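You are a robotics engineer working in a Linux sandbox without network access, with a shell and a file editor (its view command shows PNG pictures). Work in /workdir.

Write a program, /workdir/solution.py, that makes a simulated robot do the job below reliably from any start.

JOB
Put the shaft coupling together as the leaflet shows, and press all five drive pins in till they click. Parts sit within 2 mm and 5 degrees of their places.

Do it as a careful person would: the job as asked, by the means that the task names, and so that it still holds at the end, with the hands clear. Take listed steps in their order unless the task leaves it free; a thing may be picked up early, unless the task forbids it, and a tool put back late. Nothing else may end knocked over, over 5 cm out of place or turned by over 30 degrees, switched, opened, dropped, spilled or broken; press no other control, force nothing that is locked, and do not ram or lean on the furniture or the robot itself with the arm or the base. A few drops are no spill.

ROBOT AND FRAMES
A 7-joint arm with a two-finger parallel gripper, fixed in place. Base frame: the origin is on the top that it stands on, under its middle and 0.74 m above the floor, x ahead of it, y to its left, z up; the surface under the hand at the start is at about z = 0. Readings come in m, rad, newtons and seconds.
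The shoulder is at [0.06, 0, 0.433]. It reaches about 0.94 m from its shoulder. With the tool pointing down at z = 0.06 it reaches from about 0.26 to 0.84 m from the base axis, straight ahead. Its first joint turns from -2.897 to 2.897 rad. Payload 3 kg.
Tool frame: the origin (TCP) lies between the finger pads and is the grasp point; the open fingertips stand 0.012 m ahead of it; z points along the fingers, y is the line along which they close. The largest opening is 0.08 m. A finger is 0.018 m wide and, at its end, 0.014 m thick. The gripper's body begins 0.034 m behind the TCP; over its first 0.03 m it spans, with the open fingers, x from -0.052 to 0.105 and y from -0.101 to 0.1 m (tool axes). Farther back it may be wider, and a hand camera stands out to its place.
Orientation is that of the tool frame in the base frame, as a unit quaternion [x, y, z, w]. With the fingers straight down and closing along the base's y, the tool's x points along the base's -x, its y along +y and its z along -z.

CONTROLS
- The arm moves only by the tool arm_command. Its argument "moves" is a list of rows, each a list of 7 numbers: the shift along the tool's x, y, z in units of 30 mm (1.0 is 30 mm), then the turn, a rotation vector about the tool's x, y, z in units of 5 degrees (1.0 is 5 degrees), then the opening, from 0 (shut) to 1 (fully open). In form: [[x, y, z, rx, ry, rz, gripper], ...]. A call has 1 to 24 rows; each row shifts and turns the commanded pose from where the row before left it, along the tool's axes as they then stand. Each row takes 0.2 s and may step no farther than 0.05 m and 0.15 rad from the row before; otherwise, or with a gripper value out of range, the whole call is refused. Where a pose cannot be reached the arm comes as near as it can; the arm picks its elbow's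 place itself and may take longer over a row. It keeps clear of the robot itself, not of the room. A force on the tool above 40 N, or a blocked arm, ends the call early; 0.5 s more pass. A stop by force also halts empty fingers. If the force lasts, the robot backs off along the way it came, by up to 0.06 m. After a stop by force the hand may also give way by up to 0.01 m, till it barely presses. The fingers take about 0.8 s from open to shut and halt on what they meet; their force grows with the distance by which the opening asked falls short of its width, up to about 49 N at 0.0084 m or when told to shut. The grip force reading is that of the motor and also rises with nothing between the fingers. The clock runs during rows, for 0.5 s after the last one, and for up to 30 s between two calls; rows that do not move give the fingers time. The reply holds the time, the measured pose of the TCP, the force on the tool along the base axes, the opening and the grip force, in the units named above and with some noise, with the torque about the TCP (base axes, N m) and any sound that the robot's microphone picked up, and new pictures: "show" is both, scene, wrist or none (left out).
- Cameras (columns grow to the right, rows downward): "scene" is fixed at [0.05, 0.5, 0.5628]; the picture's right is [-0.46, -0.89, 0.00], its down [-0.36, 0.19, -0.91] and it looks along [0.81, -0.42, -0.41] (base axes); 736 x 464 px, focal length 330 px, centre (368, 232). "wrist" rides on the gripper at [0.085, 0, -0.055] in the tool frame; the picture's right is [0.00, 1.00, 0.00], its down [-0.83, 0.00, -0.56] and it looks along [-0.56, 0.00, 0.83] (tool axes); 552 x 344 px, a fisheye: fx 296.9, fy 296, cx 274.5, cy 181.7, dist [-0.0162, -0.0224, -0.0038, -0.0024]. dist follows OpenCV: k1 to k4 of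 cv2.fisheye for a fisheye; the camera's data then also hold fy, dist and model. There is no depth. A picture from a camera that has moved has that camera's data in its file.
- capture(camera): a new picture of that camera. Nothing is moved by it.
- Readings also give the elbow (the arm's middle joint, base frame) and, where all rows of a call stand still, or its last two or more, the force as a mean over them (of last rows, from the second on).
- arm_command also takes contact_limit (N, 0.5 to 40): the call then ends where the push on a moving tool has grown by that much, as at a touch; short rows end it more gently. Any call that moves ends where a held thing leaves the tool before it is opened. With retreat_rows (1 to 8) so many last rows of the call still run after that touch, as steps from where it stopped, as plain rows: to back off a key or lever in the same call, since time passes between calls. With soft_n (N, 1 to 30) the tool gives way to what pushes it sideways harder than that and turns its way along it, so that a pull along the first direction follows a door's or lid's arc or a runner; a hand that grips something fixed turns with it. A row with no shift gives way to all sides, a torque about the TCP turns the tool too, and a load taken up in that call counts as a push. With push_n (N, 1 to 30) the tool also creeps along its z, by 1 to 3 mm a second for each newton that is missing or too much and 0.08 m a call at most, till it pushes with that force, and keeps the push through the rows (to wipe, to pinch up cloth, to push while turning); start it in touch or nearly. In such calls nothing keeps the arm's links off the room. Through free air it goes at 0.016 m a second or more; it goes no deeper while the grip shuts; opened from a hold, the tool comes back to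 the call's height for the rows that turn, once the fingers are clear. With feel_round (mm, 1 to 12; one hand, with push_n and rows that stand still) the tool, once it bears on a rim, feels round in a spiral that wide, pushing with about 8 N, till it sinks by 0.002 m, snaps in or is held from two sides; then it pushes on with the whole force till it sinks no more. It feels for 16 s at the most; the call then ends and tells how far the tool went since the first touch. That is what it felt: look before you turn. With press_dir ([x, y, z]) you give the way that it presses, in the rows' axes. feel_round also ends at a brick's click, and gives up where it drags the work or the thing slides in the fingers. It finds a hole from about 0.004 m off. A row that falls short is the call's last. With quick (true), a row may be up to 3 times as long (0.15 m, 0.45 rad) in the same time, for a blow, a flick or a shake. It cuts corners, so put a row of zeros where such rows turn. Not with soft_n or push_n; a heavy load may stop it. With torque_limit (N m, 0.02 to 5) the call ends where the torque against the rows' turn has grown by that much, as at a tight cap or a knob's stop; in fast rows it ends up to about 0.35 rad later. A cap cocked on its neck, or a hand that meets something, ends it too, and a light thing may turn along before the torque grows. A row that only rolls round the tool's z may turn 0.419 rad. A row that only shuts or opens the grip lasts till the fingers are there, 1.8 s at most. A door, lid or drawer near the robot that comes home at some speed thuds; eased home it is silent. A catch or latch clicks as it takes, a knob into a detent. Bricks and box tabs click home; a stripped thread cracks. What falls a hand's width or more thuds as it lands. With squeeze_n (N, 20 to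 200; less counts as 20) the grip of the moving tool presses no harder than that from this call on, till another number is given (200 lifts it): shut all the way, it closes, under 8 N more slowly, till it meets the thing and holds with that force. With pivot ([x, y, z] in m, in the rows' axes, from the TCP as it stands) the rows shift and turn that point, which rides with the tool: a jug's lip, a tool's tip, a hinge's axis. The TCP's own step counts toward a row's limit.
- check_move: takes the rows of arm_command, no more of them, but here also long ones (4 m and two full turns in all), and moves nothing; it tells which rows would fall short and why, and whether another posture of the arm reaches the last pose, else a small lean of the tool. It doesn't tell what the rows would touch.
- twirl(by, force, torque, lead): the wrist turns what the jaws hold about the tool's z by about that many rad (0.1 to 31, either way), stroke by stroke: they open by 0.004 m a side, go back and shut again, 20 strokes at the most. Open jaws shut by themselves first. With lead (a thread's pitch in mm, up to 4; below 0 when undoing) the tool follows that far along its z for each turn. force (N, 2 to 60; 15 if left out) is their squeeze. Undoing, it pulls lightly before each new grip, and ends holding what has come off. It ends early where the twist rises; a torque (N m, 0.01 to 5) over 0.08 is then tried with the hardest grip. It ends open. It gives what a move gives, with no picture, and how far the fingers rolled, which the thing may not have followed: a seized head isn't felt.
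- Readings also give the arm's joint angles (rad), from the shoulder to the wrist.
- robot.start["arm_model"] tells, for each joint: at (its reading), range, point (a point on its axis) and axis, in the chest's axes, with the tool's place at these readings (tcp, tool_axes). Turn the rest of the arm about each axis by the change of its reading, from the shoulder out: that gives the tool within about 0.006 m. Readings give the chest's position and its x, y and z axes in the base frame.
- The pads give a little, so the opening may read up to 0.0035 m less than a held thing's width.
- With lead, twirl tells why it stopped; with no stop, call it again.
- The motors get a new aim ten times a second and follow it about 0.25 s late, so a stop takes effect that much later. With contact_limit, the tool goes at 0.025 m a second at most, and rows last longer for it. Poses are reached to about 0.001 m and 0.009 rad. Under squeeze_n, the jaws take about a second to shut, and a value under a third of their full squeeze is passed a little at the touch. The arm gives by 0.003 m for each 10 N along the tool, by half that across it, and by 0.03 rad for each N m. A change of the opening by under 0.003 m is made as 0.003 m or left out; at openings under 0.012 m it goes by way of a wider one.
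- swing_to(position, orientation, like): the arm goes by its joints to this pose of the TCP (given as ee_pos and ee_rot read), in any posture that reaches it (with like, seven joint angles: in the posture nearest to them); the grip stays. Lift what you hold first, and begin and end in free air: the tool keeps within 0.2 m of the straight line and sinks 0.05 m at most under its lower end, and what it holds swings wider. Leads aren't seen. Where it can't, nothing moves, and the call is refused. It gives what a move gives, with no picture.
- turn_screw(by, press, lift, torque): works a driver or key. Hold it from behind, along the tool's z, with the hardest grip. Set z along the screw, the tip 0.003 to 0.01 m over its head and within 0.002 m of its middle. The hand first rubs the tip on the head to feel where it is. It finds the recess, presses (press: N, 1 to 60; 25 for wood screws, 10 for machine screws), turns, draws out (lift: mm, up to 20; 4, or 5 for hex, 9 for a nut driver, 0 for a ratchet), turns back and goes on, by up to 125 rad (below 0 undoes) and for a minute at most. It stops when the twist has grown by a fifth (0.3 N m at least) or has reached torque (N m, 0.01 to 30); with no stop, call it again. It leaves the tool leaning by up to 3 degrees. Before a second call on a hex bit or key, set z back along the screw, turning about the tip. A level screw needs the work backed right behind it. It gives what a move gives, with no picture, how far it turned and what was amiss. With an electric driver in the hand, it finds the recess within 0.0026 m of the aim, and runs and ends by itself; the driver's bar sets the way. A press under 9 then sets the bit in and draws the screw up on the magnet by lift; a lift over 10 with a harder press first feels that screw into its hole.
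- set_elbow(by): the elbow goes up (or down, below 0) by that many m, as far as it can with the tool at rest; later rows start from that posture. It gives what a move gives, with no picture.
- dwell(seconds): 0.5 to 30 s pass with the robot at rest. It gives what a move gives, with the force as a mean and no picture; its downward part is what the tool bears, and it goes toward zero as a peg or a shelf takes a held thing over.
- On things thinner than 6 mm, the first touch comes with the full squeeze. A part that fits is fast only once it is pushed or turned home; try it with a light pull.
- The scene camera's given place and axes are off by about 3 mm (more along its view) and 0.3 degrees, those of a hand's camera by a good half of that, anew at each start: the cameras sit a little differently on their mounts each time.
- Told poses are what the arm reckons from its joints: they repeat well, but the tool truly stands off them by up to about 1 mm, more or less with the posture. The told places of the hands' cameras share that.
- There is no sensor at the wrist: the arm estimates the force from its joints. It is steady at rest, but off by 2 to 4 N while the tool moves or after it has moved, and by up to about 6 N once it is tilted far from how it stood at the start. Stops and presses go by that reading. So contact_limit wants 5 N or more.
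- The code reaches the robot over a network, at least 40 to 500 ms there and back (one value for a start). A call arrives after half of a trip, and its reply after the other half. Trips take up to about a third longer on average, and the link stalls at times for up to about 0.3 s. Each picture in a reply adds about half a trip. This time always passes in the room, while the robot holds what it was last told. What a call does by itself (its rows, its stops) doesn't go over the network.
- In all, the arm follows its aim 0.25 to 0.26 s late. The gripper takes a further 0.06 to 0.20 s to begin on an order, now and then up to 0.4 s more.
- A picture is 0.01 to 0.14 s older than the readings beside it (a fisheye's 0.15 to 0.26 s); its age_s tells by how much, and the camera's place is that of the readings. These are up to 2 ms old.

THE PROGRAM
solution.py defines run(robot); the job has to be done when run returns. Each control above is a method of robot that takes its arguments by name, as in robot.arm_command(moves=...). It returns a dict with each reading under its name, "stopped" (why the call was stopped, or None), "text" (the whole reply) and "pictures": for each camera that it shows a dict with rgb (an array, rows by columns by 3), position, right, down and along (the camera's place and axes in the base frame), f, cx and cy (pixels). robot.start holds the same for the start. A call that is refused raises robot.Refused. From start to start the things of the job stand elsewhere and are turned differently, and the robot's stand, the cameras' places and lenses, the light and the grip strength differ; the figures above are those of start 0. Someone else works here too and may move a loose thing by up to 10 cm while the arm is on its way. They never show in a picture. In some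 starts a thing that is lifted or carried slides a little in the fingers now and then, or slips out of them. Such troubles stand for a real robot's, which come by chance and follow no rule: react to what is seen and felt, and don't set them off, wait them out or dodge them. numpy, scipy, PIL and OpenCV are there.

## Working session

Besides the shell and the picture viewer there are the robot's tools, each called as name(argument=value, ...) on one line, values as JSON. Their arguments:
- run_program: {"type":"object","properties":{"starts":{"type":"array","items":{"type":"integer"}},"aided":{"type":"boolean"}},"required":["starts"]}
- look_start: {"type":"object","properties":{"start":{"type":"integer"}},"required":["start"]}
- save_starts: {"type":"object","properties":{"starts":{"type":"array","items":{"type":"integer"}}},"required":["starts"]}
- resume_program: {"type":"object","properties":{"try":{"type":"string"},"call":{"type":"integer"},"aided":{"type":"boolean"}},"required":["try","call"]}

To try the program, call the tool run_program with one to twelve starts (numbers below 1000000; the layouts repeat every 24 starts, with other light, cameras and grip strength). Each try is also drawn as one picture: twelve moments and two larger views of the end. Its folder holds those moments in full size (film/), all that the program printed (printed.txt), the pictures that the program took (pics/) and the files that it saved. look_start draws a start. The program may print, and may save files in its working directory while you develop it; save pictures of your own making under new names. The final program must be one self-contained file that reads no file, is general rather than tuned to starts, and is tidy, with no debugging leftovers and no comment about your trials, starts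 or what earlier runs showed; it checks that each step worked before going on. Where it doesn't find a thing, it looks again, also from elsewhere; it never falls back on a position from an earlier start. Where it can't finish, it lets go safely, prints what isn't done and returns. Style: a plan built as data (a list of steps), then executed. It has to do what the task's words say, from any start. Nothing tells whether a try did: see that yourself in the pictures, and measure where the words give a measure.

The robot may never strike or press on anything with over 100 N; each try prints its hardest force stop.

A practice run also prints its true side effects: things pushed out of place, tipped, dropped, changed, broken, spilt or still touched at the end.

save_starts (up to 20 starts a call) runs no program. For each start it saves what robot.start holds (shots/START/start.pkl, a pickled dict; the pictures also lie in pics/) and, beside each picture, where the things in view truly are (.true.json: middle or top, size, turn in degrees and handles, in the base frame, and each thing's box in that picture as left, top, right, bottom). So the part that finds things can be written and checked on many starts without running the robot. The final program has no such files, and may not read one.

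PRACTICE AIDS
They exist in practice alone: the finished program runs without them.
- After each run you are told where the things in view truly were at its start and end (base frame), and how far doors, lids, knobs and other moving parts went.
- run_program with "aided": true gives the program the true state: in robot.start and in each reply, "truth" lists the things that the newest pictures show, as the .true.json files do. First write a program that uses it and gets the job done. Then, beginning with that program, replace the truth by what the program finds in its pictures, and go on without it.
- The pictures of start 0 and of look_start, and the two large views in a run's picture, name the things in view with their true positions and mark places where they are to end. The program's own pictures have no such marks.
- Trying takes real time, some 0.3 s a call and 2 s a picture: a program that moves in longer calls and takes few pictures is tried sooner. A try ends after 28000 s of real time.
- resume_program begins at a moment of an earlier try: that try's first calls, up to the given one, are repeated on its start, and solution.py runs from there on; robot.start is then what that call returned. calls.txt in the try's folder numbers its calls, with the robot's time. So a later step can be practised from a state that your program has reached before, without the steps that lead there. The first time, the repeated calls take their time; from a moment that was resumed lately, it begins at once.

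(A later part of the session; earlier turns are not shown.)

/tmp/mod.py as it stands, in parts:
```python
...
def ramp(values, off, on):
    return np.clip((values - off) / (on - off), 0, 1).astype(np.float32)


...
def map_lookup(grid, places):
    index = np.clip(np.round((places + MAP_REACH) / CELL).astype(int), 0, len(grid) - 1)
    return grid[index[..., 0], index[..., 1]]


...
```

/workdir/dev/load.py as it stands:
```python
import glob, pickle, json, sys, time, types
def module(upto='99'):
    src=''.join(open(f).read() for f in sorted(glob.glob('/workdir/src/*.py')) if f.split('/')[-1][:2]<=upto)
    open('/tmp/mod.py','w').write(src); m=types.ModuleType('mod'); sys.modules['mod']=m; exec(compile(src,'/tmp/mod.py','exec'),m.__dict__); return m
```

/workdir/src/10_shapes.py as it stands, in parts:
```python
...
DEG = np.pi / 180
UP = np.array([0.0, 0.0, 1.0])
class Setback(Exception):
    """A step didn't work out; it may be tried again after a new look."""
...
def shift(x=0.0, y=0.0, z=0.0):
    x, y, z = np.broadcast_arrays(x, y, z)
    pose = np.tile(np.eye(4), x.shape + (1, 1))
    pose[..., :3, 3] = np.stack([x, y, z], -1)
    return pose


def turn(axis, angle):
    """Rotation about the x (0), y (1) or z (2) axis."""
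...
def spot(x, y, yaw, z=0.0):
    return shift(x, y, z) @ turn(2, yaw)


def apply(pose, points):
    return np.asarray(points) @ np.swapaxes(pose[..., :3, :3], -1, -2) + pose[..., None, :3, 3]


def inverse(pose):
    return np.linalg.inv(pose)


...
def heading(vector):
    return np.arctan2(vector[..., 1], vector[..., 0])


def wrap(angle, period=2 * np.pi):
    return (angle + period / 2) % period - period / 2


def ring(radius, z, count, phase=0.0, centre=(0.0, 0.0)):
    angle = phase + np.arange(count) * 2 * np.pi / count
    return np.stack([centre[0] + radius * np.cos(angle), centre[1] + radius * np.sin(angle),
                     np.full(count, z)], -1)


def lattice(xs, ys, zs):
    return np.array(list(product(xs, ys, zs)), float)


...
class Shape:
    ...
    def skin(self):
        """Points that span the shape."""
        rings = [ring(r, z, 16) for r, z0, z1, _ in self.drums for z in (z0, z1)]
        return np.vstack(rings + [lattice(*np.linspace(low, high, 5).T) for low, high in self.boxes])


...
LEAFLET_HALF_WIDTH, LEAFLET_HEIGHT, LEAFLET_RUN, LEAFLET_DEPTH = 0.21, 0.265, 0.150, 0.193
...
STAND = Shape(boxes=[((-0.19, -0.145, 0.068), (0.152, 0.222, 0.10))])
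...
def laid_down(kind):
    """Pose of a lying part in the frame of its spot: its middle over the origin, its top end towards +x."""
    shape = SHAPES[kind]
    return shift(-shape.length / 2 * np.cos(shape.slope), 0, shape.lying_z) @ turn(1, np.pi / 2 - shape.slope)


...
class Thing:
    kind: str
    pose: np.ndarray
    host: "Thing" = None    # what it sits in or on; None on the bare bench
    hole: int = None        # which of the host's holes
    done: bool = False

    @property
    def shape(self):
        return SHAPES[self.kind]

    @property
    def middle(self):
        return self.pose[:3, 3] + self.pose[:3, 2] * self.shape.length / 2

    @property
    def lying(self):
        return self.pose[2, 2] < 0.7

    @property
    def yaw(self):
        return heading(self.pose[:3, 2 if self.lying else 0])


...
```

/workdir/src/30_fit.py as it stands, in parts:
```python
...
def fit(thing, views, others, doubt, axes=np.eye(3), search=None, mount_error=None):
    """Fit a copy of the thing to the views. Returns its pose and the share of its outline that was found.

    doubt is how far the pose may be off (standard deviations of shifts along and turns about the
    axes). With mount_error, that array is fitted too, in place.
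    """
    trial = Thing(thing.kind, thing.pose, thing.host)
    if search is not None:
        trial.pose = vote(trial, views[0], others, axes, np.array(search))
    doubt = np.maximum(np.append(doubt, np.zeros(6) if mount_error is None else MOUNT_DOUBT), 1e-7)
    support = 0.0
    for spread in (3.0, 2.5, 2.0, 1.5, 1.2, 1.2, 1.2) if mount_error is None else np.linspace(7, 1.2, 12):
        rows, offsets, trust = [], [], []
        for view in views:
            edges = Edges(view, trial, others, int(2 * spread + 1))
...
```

View /workdir/pics/a.png

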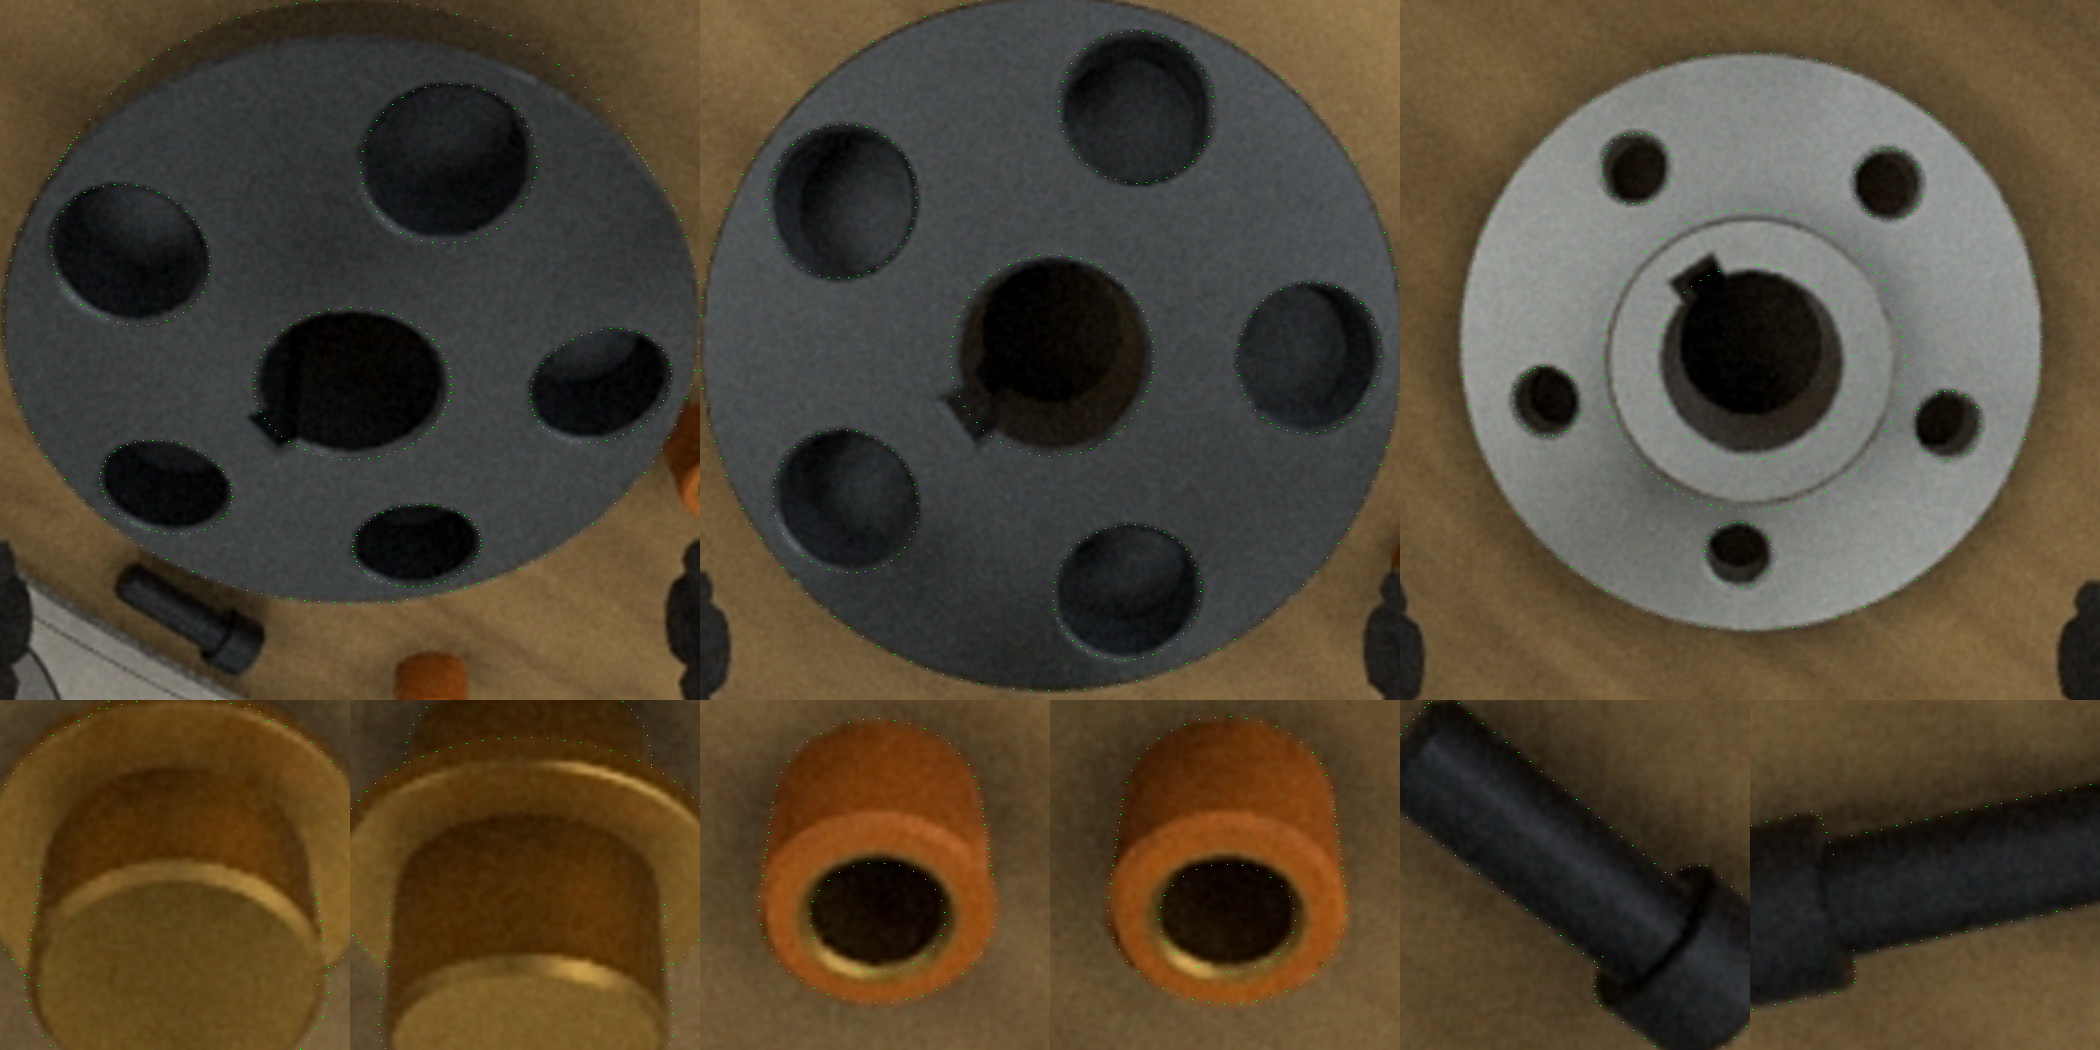

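```bash
cd /workdir && cat > src/50_arm.py <<'EOF'


# ---------------------------------------------------------------------------------------------
# The arm
# ---------------------------------------------------------------------------------------------

FULL_OPENING = 0.08


def pointing(tilt):
    """The tool pointing down with its camera towards +x, then leaning so that the camera rises by tilt."""
    return turn(0, np.pi) @ turn(1, tilt)


def finger_drop(tilt):
    """How far the lowest corner of a finger is below the TCP."""
    return 0.012 * np.cos(tilt) + 0.009 * np.abs(np.sin(tilt))


def gap(pose, other):
    """Distance and angle between poses."""
    cosine = ((pose[..., :3, :3] * other[..., :3, :3]).sum((-1, -2)) - 1) / 2
    return np.linalg.norm(pose[..., :3, 3] - other[..., :3, 3], axis=-1), np.arccos(np.clip(cosine, -1, 1))


class Kinematics:
    """Forward and inverse kinematics for stacks of postures."""

    def __init__(self, start):
        model, chest, origin = start["arm_model"], np.array(start["chest axes"]), np.array(start["chest position"])
        self.zero, self.limits = np.array(model["at"]), np.array(model["range"])
        self.points, axes = np.array(model["point"]) @ chest + origin, np.array(model["axis"]) @ chest
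        self.axes = axes / np.linalg.norm(axes, axis=1, keepdims=True)
        self.tool = shift(*(np.array(model["tcp"]) @ chest + origin))
        self.tool[:3, :3] = Rotation.from_matrix((np.array(model["tool_axes"]) @ chest).T).as_matrix()

    def forward(self, joints):
        """Tool poses, and for each joint a point on its axis and the axis."""
        turned, moved = np.tile(np.eye(3), (len(joints), 1, 1)), np.zeros((len(joints), 3))
        points, axes = [], []
        for point, axis, angle in zip(self.points, self.axes, (joints - self.zero).T):
            points.append(turned @ point + moved)
            axes.append(turned @ axis)
            cross, angle = np.cross(np.eye(3), axis), angle[:, None, None]
            turned = turned @ (np.eye(3) + np.sin(angle) * cross + (1 - np.cos(angle)) * (cross @ cross))
            moved = points[-1] - turned @ point
        motion = shift(*moved.T)
        motion[:, :3, :3] = turned
        return motion @ self.tool, np.stack(points, 1), np.stack(axes, 1)

    def slack(self, joints):
        return np.minimum(joints - self.limits[:, 0], self.limits[:, 1] - joints)

    def solve(self, goals, joints, relax=0):
        """Postures near the given ones that reach the goals, and whether they do.

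        For the first relax rounds the elbow is drawn upright and the joints away from their limits.
        """
        for index in range(relax + 10):
            tools, points, axes = self.forward(joints)
            spin = Rotation.from_matrix(goals[:, :3, :3] @ np.swapaxes(tools[:, :3, :3], 1, 2)).as_rotvec()
            error = np.hstack([goals[:, :3, 3] - tools[:, :3, 3], 0.3 * spin])
            columns = np.concatenate([np.cross(axes, tools[:, None, :3, 3] - points), 0.3 * axes], -1)
            jacobian, wish = np.swapaxes(columns, 1, 2), np.zeros_like(joints)
            if index < relax:
                wish = np.sign(self.limits.mean(1) - joints) * np.maximum(0.45 - self.slack(joints), 0)
                wish[:, 2] -= 0.4 * joints[:, 2]
            rest = error[..., None] - jacobian @ wish[..., None]
            step = wish + (columns @ np.linalg.solve(jacobian @ columns + 3e-4 * np.eye(6), rest))[..., 0]
            step *= 0.4 / np.maximum(np.abs(step).max(1, keepdims=True), 0.4)
            joints = np.clip(joints + step, self.limits[:, 0] + 0.12, self.limits[:, 1] - 0.12)
        return joints, np.linalg.norm(error, axis=1) < 5e-4

    def guesses(self, goals):
        """A few postures per goal to start solving from, which differ in the roll of the forearm."""
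        joints = np.tile([0.0, 0.4, 0.0, 1.9, 0.0, 0.9, 0.0], (len(goals), 5, 1))
        joints[..., 0] = heading(goals[:, :3, 3] - 0.2 * goals[:, :3, 2] - self.points[0])[:, None]
        joints[..., 4] = [0.0, -1.1, 1.1, -2.2, 2.2]
        joints, goals = joints.reshape(-1, 7), np.repeat(goals, 5, 0)
        left = inverse(self.forward(joints)[0]) @ goals
        roll, middle = np.arctan2(left[:, 1, 0] - left[:, 0, 1], left[:, 0, 0] + left[:, 1, 1]), self.limits[6].mean()
        joints[:, 6] = middle + wrap(roll * np.sign(self.axes[6] @ self.tool[:3, 2]) - middle)
        return joints, goals


class Arm:
    """The robot's controls, in terms of tool poses."""

    def __init__(self, robot):
        self.robot, self.reading = robot, robot.start
        self.jaws = min(self.opening / FULL_OPENING, 1.0)

    @property
    def tool(self):
        pose = shift(*self.reading["ee_pos"])
        pose[:3, :3] = Rotation.from_quat(self.reading["ee_rot"]).as_matrix()
        return pose

    @property
    def joints(self):
        return np.array(self.reading["joint angles"])

    @property
    def opening(self):
        return self.reading["opening"]

    def call(self, control, **arguments):
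        """Use a control; returns why it stopped early, if it did."""
        try:
            self.reading = getattr(self.robot, control)(**arguments)
        except self.robot.Refused as refusal:
            raise Setback(f"{control} was refused: {refusal}") from None
        return self.reading["stopped"]

    def rows(self, goal, stride):
        """Rows along the straight line from the measured pose to the goal."""
        change = inverse(self.tool) @ goal
        spin = Rotation.from_matrix(change[:3, :3]).as_rotvec()
        count = int(max(np.linalg.norm(change[:3, 3]) / stride, np.linalg.norm(spin) / 0.1)) + 1
        steps = Rotation.from_rotvec(-np.outer(np.arange(count), spin) / count).apply(change[:3, 3] / count)
        return [[*(step / 0.03).tolist(), *(spin / count / (5 * DEG)).tolist(), self.jaws] for step in steps]

    def move(self, goal, stride=0.015, **options):
        """Go straight to the goal; returns why it stopped early, if it did."""
        rows = self.rows(goal, stride)
        for first in range(0, len(rows), 24):
            if self.call("arm_command", moves=rows[first:first + 24], **options):
                break
        return self.reading["stopped"]

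    def glide(self, goal, **options):
        """Go straight to the goal through what should be free air."""
        if self.move(goal, **options):
            raise Setback(f"the arm was stopped: {self.reading['stopped']}")

    def swing(self, goal, joints):
        orientation = Rotation.from_matrix(goal[:3, :3]).as_quat()
        if self.call("swing_to", position=goal[:3, 3].tolist(), orientation=orientation.tolist(), like=joints.tolist()):
            raise Setback(f"the arm was stopped: {self.reading['stopped']}")

    def rest(self, rows=1, **options):
        self.call("arm_command", moves=[[0.0] * 6 + [self.jaws]] * rows, **options)

    def set_jaws(self, opening, **options):
        self.jaws = min(opening / FULL_OPENING, 1.0)
        self.rest(**options)
        self.rest(2)

    def picture(self):
        self.rest(show="wrist")
        return self.reading["pictures"]["wrist"]
EOF
cat > src/60_plan.py <<'EOF'


# ---------------------------------------------------------------------------------------------
# The map of the bench, and the room that the arm has on it
# ---------------------------------------------------------------------------------------------

def spheres(centres, radius):
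    centres = np.reshape(centres, (-1, 3))
    return np.column_stack([centres, np.full(len(centres), radius)])


def finger_spheres(opening):
    finger = np.vstack([lattice([-0.009, 0, 0.009], [0.0, 0.007, 0.014], [0.012, 0.001]),
                        lattice([-0.011, 0.011], [0.002, 0.014, 0.026], [-0.011, -0.024])]) + [0, opening / 2, 0]
    return spheres(np.vstack([finger, finger * [1, -1, 1]]), 0.0015)


HAND_SPHERES = np.vstack([
    spheres(lattice([-0.018, 0.018], np.linspace(-0.093, 0.093, 11), [-0.044, -0.067, -0.09]), 0.015),
    spheres(lattice([-0.042], [-0.025, 0, 0.025], [-0.055, -0.08]), 0.015),
    spheres([0.05, 0, -0.07], 0.028), spheres([0.085, 0, -0.058], 0.036),
    spheres(lattice([0], [-0.05, 0, 0.05], [-0.125]), 0.052), spheres(lattice([0], [0], [-0.17, -0.22]), 0.06)])
ROBOT_BODY = [(shift(), STAND),
              (shift(0.06), Shape(drums=[(0.085, 0.1, 0.3, None), (0.13, 0.3, 0.5, None)])),
              (shift(-0.16, 0.19), Shape(drums=[(0.03, 0.0, 0.7, None)]))]


def overhang(*excesses):
    """Signed distance to a block, from the amounts by which points exceed it in perpendicular directions."""
    return np.sqrt(sum(np.maximum(e, 0) ** 2 for e in excesses)) + np.minimum(np.maximum.reduce(excesses), 0)


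def distance_to(shape, points):
    x, y, z = np.moveaxis(points, -1, 0)
    aside = np.hypot(x, y)
    parts = [overhang(aside - radius, np.maximum(z0 - z, z - z1)) for radius, z0, z1, _ in shape.drums]
    parts += [overhang(*np.moveaxis(np.maximum(low - points, points - high), -1, 0)) for low, high in shape.boxes]
    return np.minimum.reduce(parts)


def distance_to_leaflet(points):
    x, y, z = np.moveaxis(points, -1, 0)
    front, back = np.arctan2(LEAFLET_RUN, LEAFLET_HEIGHT), np.arctan2(LEAFLET_DEPTH - LEAFLET_RUN, LEAFLET_HEIGHT)
    section = np.maximum.reduce([z * np.sin(front) - x * np.cos(front), z - LEAFLET_HEIGHT,
                                 z * np.sin(back) + (x - LEAFLET_DEPTH) * np.cos(back)])
    return overhang(section, np.abs(y) - LEAFLET_HALF_WIDTH) - 0.003


class Bench:
    """What is known to be on the bench."""

    def __init__(self):
        self.things, self.leaflet, self.posts, self.inland = [], None, np.zeros((0, 3)), None

    def all(self, kind):
        return [thing for thing in self.things if thing.kind == kind]

    def but(self, thing):
        return [other for other in self.things if other is not thing]

    def riders(self, thing):
        """The thing and all that it carries."""
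        return [thing] + [rider for other in self.things if other.host is thing for rider in self.riders(other)]

    def relocate(self, thing, pose):
        """Note a thing's new pose; what it rests on and what it carries have moved with it."""
        motion = pose @ inverse(thing.pose)
        while thing.host is not None:
            thing = thing.host
        for rider in self.riders(thing):
            rider.pose = motion @ rider.pose

    def distance(self, points, skip=None):
        """From each point to the nearest thing other than the bench top; exact up to 0.15."""
        flat = points.reshape(-1, 3)
        nearest = np.full(len(flat), 0.15)
        for pose, shape in ROBOT_BODY:
            nearest = np.minimum(nearest, distance_to(shape, flat - pose[:3, 3]))
        if self.leaflet is not None:
            nearest = np.minimum(nearest, distance_to_leaflet(apply(inverse(self.leaflet), flat)))
        for thing in self.but(skip):
            near = np.abs(flat - thing.middle).max(1) < (0.29 if thing.kind == "block" else 0.21)
            local = apply(inverse(thing.pose), flat[near])
            nearest[near] = np.minimum(nearest[near], distance_to(thing.shape, local))
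        for x, y, height in self.posts:
            near = (np.abs(flat[:, 0] - x) < 0.16) & (np.abs(flat[:, 1] - y) < 0.16)
            aside = np.hypot(flat[near, 0] - x, flat[near, 1] - y)
            nearest[near] = np.minimum(nearest[near], overhang(aside - 0.015, flat[near, 2] - height))
        return nearest.reshape(points.shape[:-1])

    def room(self, tools, body, skip=None):
        """For each tool pose, how far a body of spheres that rides on it stays off things and off the bench top."""
        centres = apply(tools, body[..., :3])
        return (self.distance(centres, skip) - body[..., 3]).min(-1), (centres[..., 2] - body[..., 3]).min(-1)

    def free_spots(self, near, count):
        """Roomy places (x, y) in easy reach, those near the given point first."""
        places = np.vstack([ring(radius, 0.01, 72, centre=(0.06, 0)) for radius in np.arange(0.40, 0.67, 0.04)])
        places = places[(map_lookup(self.inland, places[:, :2]) > 0.10) & (np.abs(heading(places) - 0.4) < 1.4)]
        room = self.distance(places)
        merit = np.where(room > 0.05, np.minimum(room, 0.13) - 0.08 * np.linalg.norm(places - near, axis=1), -np.inf)
        chosen = []
        while len(chosen) < count and merit.max(initial=-np.inf) > -np.inf:
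            chosen.append(places[merit.argmax()])
            merit[np.linalg.norm(places - chosen[-1], axis=1) < 0.09] = -np.inf
        return [place[:2] for place in chosen]


# ---------------------------------------------------------------------------------------------
# Planning grips, postures and ways
# ---------------------------------------------------------------------------------------------

@dataclass
class Handling:
    count: int
    width: float        # between the pads
    finger_z: float     # lowest point of the fingers above a standing part's origin
    grip_z: float       # where along its axis a lying part is gripped
    aside: float = 0.0  # how far the held part is kept to the side so that the camera sees past it


HANDLING = {"bush": Handling(5, 0.022, 0.011, 0.022), "plug": Handling(1, 0.029, 0.025, 0.040),
            "alloy": Handling(1, 0.048, 0.021, 0.0, aside=0.05), "pin": Handling(5, 0.018, 0.030, 0.0375)}
JAW_PLAY = 0.010    # by which the open jaws are wider than the part
FREE_LIFT = 0.014   # straight up, beyond the mouth of a hole
HOVER = 0.045       # and from there back along the tool
PIN_LOOSE, PIN_HOME = 0.0015, -0.020    # height of a pin's tip in the alloy half's frame
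TILTS = np.array([0, 15, -15, 30, -25, 45]) * DEG
SPINS = turn(2, np.arange(0, 360, 15) * DEG)


@dataclass(eq=False)
class Slot:
    """A place for a part: a hole or spigot of a host, or a spot on the bench."""
    local: np.ndarray   # the part's pose there, in the host's frame
    host: Thing = None
    hole: int = None
    depth: float = 0.0  # the way from the mouth to the seat

    @property
    def pose(self):
        return self.local if self.host is None else self.host.pose @ self.local


@dataclass
class Stance:
    """A tool pose to work at, reached by way of a hovering pose and one straight above it."""
    work: np.ndarray
    lift: float
    joints: np.ndarray  # when hovering
    cost: float
    index: int          # among the poses that were rated

    @property
    def hover(self):
        return hovering(self.work, self.lift)


@dataclass
class Transfer:
    thing: Thing
    grip: np.ndarray    # the tool's pose in the thing's frame
    pick: Stance
    slot: Slot
    spin: np.ndarray    # of the thing about its axis, in the slot
    place: Stance
    cost: float


def hovering(work, lift, aside=0.0):
    return shift(z=lift) @ work @ shift(-aside, 0, -HOVER)


def entry(slot, grip):
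    """How far the part can be led into the slot before the fingers come too near to the host."""
    return min(slot.depth, apply(grip, finger_spheres(0.02)[:, :3])[:, 2].min() - 0.0025) if slot.depth else 0.0


def release_pose(slot, spin, grip):
    return shift(z=slot.depth - entry(slot, grip)) @ slot.pose @ spin @ grip


def load_spheres(thing, grip):
    centres = apply(inverse(grip), thing.shape.skin())
    return np.concatenate([centres, np.full(centres.shape[:-1] + (1,), 0.002)], -1)


def grip_styles(thing, standing_after):
    """Ways to hold the thing, as (cost, grips that differ only by a turn about its axis)."""
    handling = HANDLING[thing.kind]
    if not thing.lying:
        for tilt in TILTS:
            grips = SPINS @ shift(z=handling.finger_z + finger_drop(tilt)) @ pointing(tilt)
            for group in grips[:, None] if thing.kind == "alloy" else [grips]:
                yield abs(tilt) * (1.2 if tilt > 0 else 1.8), group
        return
    x, y, _ = apply(thing.pose, [[0, 0, handling.grip_z]])[0]
    floor = thing.pose[2, 3] - thing.shape.lying_z
    styles = [(0.0, np.pi, 45 * DEG), (0.5, np.pi, 35 * DEG)] if standing_after else \
        [(abs(tilt), yaw, tilt) for tilt in TILTS for yaw in (0.0, np.pi)]
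    for cost, yaw, tilt in styles:
        tool = spot(x, y, thing.yaw + yaw, floor + 0.0018 + finger_drop(tilt)) @ pointing(tilt)
        yield cost, (inverse(thing.pose) @ tool)[None]


class Planner:
    def __init__(self, bench, arm):
        self.bench, self.arm, self.kinematics = bench, arm, Kinematics(arm.reading)
        self.barred = []    # tool poses that the robot turned out not to reach

    def forearm_room(self, joints):
        _, points, axes = self.kinematics.forward(joints)
        wrist, elbow = points[:, 5], points[:, 3]
        along = [wrist + share * (elbow - wrist) for share in (0.0, 0.25, 0.5, 0.75)]
        centres = np.stack([centre + side * 0.045 * axes[:, 5] for centre in along for side in (-1, 1)], 1)
        return np.minimum(self.bench.distance(centres), centres[..., 2]).min(1) - 0.07

    def postures(self, works, hovers):
        """The best posture at each hovering pose from which the work pose is in reach, and its cost."""
        guesses, goals = self.kinematics.guesses(works)
        low, reached = self.kinematics.solve(goals, guesses, relax=24)
        high, cost = low.copy(), np.full(len(low), np.inf)
        if reached.any():
            high[reached], followed = self.kinematics.solve(np.repeat(hovers, 5, 0)[reached], low[reached])
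            both = np.stack([low[reached], high[reached]])
            room = self.forearm_room(both.reshape(-1, 7)).reshape(2, -1).min(0)
            strain = (3 * np.maximum(0.45 - self.kinematics.slack(both), 0).sum(-1) + 0.7 * np.abs(both[..., 2])
                      + 0.2 * np.abs(both[..., 4]) + 3 * np.maximum(1.0 - both[..., 3], 0)).max(0)
            smooth = followed & (np.abs(both[0] - both[1]).max(1) < 0.7) & (both[..., 3].min(0) > 0.6)
            cost[reached] = np.where(smooth & (room > 0), strain + ramp(room, 0.04, 0.0), np.inf)
        best = cost.reshape(-1, 5).argmin(1) + 5 * np.arange(len(works))
        return high[best], cost[best]

    def stances(self, works, lift, opening, skip=None, load=None, aside=0.0):
        """Those of the work poses that can be reached without touching anything, the best first."""
        lifted, hovers = shift(z=lift) @ works, hovering(works, lift)
        path = np.stack([works, lifted, lifted @ shift(z=-HOVER / 2), hovers, hovering(works, lift, aside)])
        fingers = self.bench.room(path[:3], finger_spheres(opening), skip)[0].min(0)
        hand, height = (room.min(0) for room in self.bench.room(path, HAND_SPHERES, skip))
        clear = (fingers > 0) & (hand > 0) & (height > 0.002)
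        if load is not None:
            clear &= self.bench.room(path[1:], load, skip)[0].min(0) > 0
        for pose in self.barred:
            distance, angle = gap(works, pose)
            clear &= (distance > 0.01) | (angle > 12 * DEG)
        kept = np.flatnonzero(clear)
        if not len(kept):
            return []
        joints, cost = self.postures(works[kept], hovers[kept])
        cost += ramp(fingers[kept], 0.006, 0.0) + 1.5 * ramp(hand[kept], 0.025, 0.0)
        return [Stance(works[kept[i]], lift, joints[i], cost[i], kept[i]) for i in np.argsort(cost) if cost[i] < np.inf]

    def picks(self, thing, grips):
        lift = FREE_LIFT + (thing.slot.depth if thing.slot else 0.0)
        return self.stances(thing.pose @ grips, lift, HANDLING[thing.kind].width + JAW_PLAY, thing,
                            load_spheres(thing, grips))

    def places(self, thing, grip, slots):
        """Stances for setting the thing, so gripped, into slots of one kind, as (stance, slot, spin)."""
        handling = HANDLING[thing.kind]
        fixed = thing.kind == "alloy" or slots[0].local[2, 2] < 0.7
        options = list(product(slots, SPINS[:1] if fixed else SPINS))
        rise = shift(z=slots[0].depth - entry(slots[0], grip))
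        works = rise @ np.array([slot.pose @ spin for slot, spin in options]) @ grip
        stances = self.stances(works, entry(slots[0], grip) + FREE_LIFT, handling.width + JAW_PLAY, thing,
                               load_spheres(thing, grip), handling.aside if slots[0].host else 0.0)
        return [(stance, *options[stance.index]) for stance in stances]

    def transfer(self, things, slots):
        """The best way to take one of the things straight to one of the slots, or None."""
        best, known = None, {}
        for thing in things if slots else []:
            for style, grips in grip_styles(thing, slots[0].local[2, 2] > 0.7):
                if best is not None and best.cost < style + 0.5:
                    continue
                picks = self.picks(thing, grips)[:8]
                key = np.round(grips[0], 3).tobytes()
                if picks and key not in known:
                    known[key] = self.places(thing, grips[0], slots)[:40]
                for pick, (place, slot, spin) in product(picks, known.get(key, [])):
                    cost = (style + pick.cost + place.cost + 0.03 * np.abs(pick.joints - self.arm.joints).sum()
                            + 0.08 * np.abs(place.joints - pick.joints).sum())
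                    if best is None or cost < best.cost:
                        grip = grips[pick.index]
                        best = Transfer(thing, grip, pick, slot, spin @ grips[0] @ inverse(grip), place, cost)
        return best

    def stopovers(self, thing, lying):
        """Spots on the bench from which the thing is easy to take on."""
        rest = laid_down(thing.kind) if lying else np.eye(4)
        yaws = np.arange(0, 360, 45) * DEG if lying or thing.kind == "alloy" else [0.0]
        rated = []
        for (x, y), yaw in product(self.bench.free_spots(thing.middle, 4), yaws):
            there = Thing(thing.kind, spot(x, y, yaw) @ rest)
            if self.bench.distance(apply(there.pose, there.shape.skin()), thing).min() > 0.025:
                picks = self.picks(there, next(grip_styles(there, True))[1]) if lying else None
                if not lying or picks:
                    rated.append((picks[0].cost if lying else 0.0, Slot(there.pose)))
        least = min((cost for cost, _ in rated), default=0.0)
        return [slot for cost, slot in rated if cost < least + 0.5]

    def next_transfer(self, things, goals, halfway=()):
        """Straight to a goal if that can be done with ease; else to a better place to go on from."""
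        options = [(0.0, self.transfer(things, goals))]
        lying = [thing for thing in things if thing.lying]

        def best():
            rated = [(extra + option.cost, option) for extra, option in options if option is not None]
            return min(rated, key=lambda pair: pair[0], default=(np.inf, None))

        if best()[0] > 4.0:
            options.append((2.5, self.transfer(lying, list(halfway))))
        for thing in things:
            if best()[0] > 6.0 and thing.kind != "pin":
                options.append((5.0, self.transfer([thing], self.stopovers(thing, False))))
            if best()[0] > 6.0 and thing.lying:
                options.append((5.0, self.transfer([thing], self.stopovers(thing, True))))
        if best()[1] is None:
            raise Setback("no way to reach the part and its place")
        return best()[1]

    def way_is_clear(self, start, end, load, skip):
        joints = np.linspace(start, end, int(np.abs(end - start).max() / 0.04) + 3)
        tools = self.kinematics.forward(joints)[0]
        body = np.vstack([finger_spheres(self.arm.opening), HAND_SPHERES] + ([] if load is None else [load]))
        room = np.minimum.reduce([*self.bench.room(tools, body, skip), self.forearm_room(joints)])
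        gone = np.append(0, np.cumsum(gap(tools[1:], tools[:-1])[0]))
        wanted = np.minimum(np.minimum(room[0] + 0.1 * gone, room[-1] + 0.1 * (gone[-1] - gone)) - 0.003, 0.025)
        return bool((room >= wanted).all())

    def way(self, end, load=None, skip=None):
        """Postures that lead from the present one to the end, as low as the things on the bench allow."""
        def raised(joints):
            tool = self.kinematics.forward(joints[None])[0][0]
            outward = np.append(tool[:2, 3] - self.kinematics.points[0, :2], 0)
            inward = outward * np.clip(0.52 / np.linalg.norm(outward) - 1, -0.2, 0.8)
            offsets = np.array([rise * UP + pull * inward for rise in (0.06, 0.13, 0.21, 0.30) for pull in (0, 1)])
            vias, reached = self.kinematics.solve(shift(*offsets.T) @ tool, np.tile(joints, (len(offsets), 1)), 6)
            return [(0.0, [])] + [(0.1 + np.linalg.norm(offset), [via]) for offset, via, ok in
                                  zip(offsets, vias, reached) if ok and self.way_is_clear(joints, via, load, skip)]

        start = self.arm.joints
        if self.way_is_clear(start, end, load, skip):
            return [end]
        for (_, out), (_, back) in sorted(product(raised(start), raised(end)), key=lambda p: p[0][0] + p[1][0])[1:]:
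            if self.way_is_clear((out or [start])[0], (back or [end])[0], load, skip):
                return out + back + [end]
        raise Setback("no clear way there")
EOF
python - <<'EOF'
import re
p='/workdir/src/10_shapes.py'; s=open(p).read()
s=s.replace('''    host: "Thing" = None    # what it sits in or on; None on the bare bench
    hole: int = None        # which of the host's holes
    done: bool = False

''','''    slot: "Slot" = None     # what it sits in; None on the bare bench
    done: bool = False

    @property
    def host(self):
        return self.slot.host if self.slot else None

''')
open(p,'w').write(s)
p='/workdir/src/30_fit.py'; s=open(p).read()
s=s.replace("Thing(thing.kind, thing.pose, thing.host)","Thing(thing.kind, thing.pose, thing.slot)")
open(p,'w').write(s)
EOF
```

```text
(no output)
```

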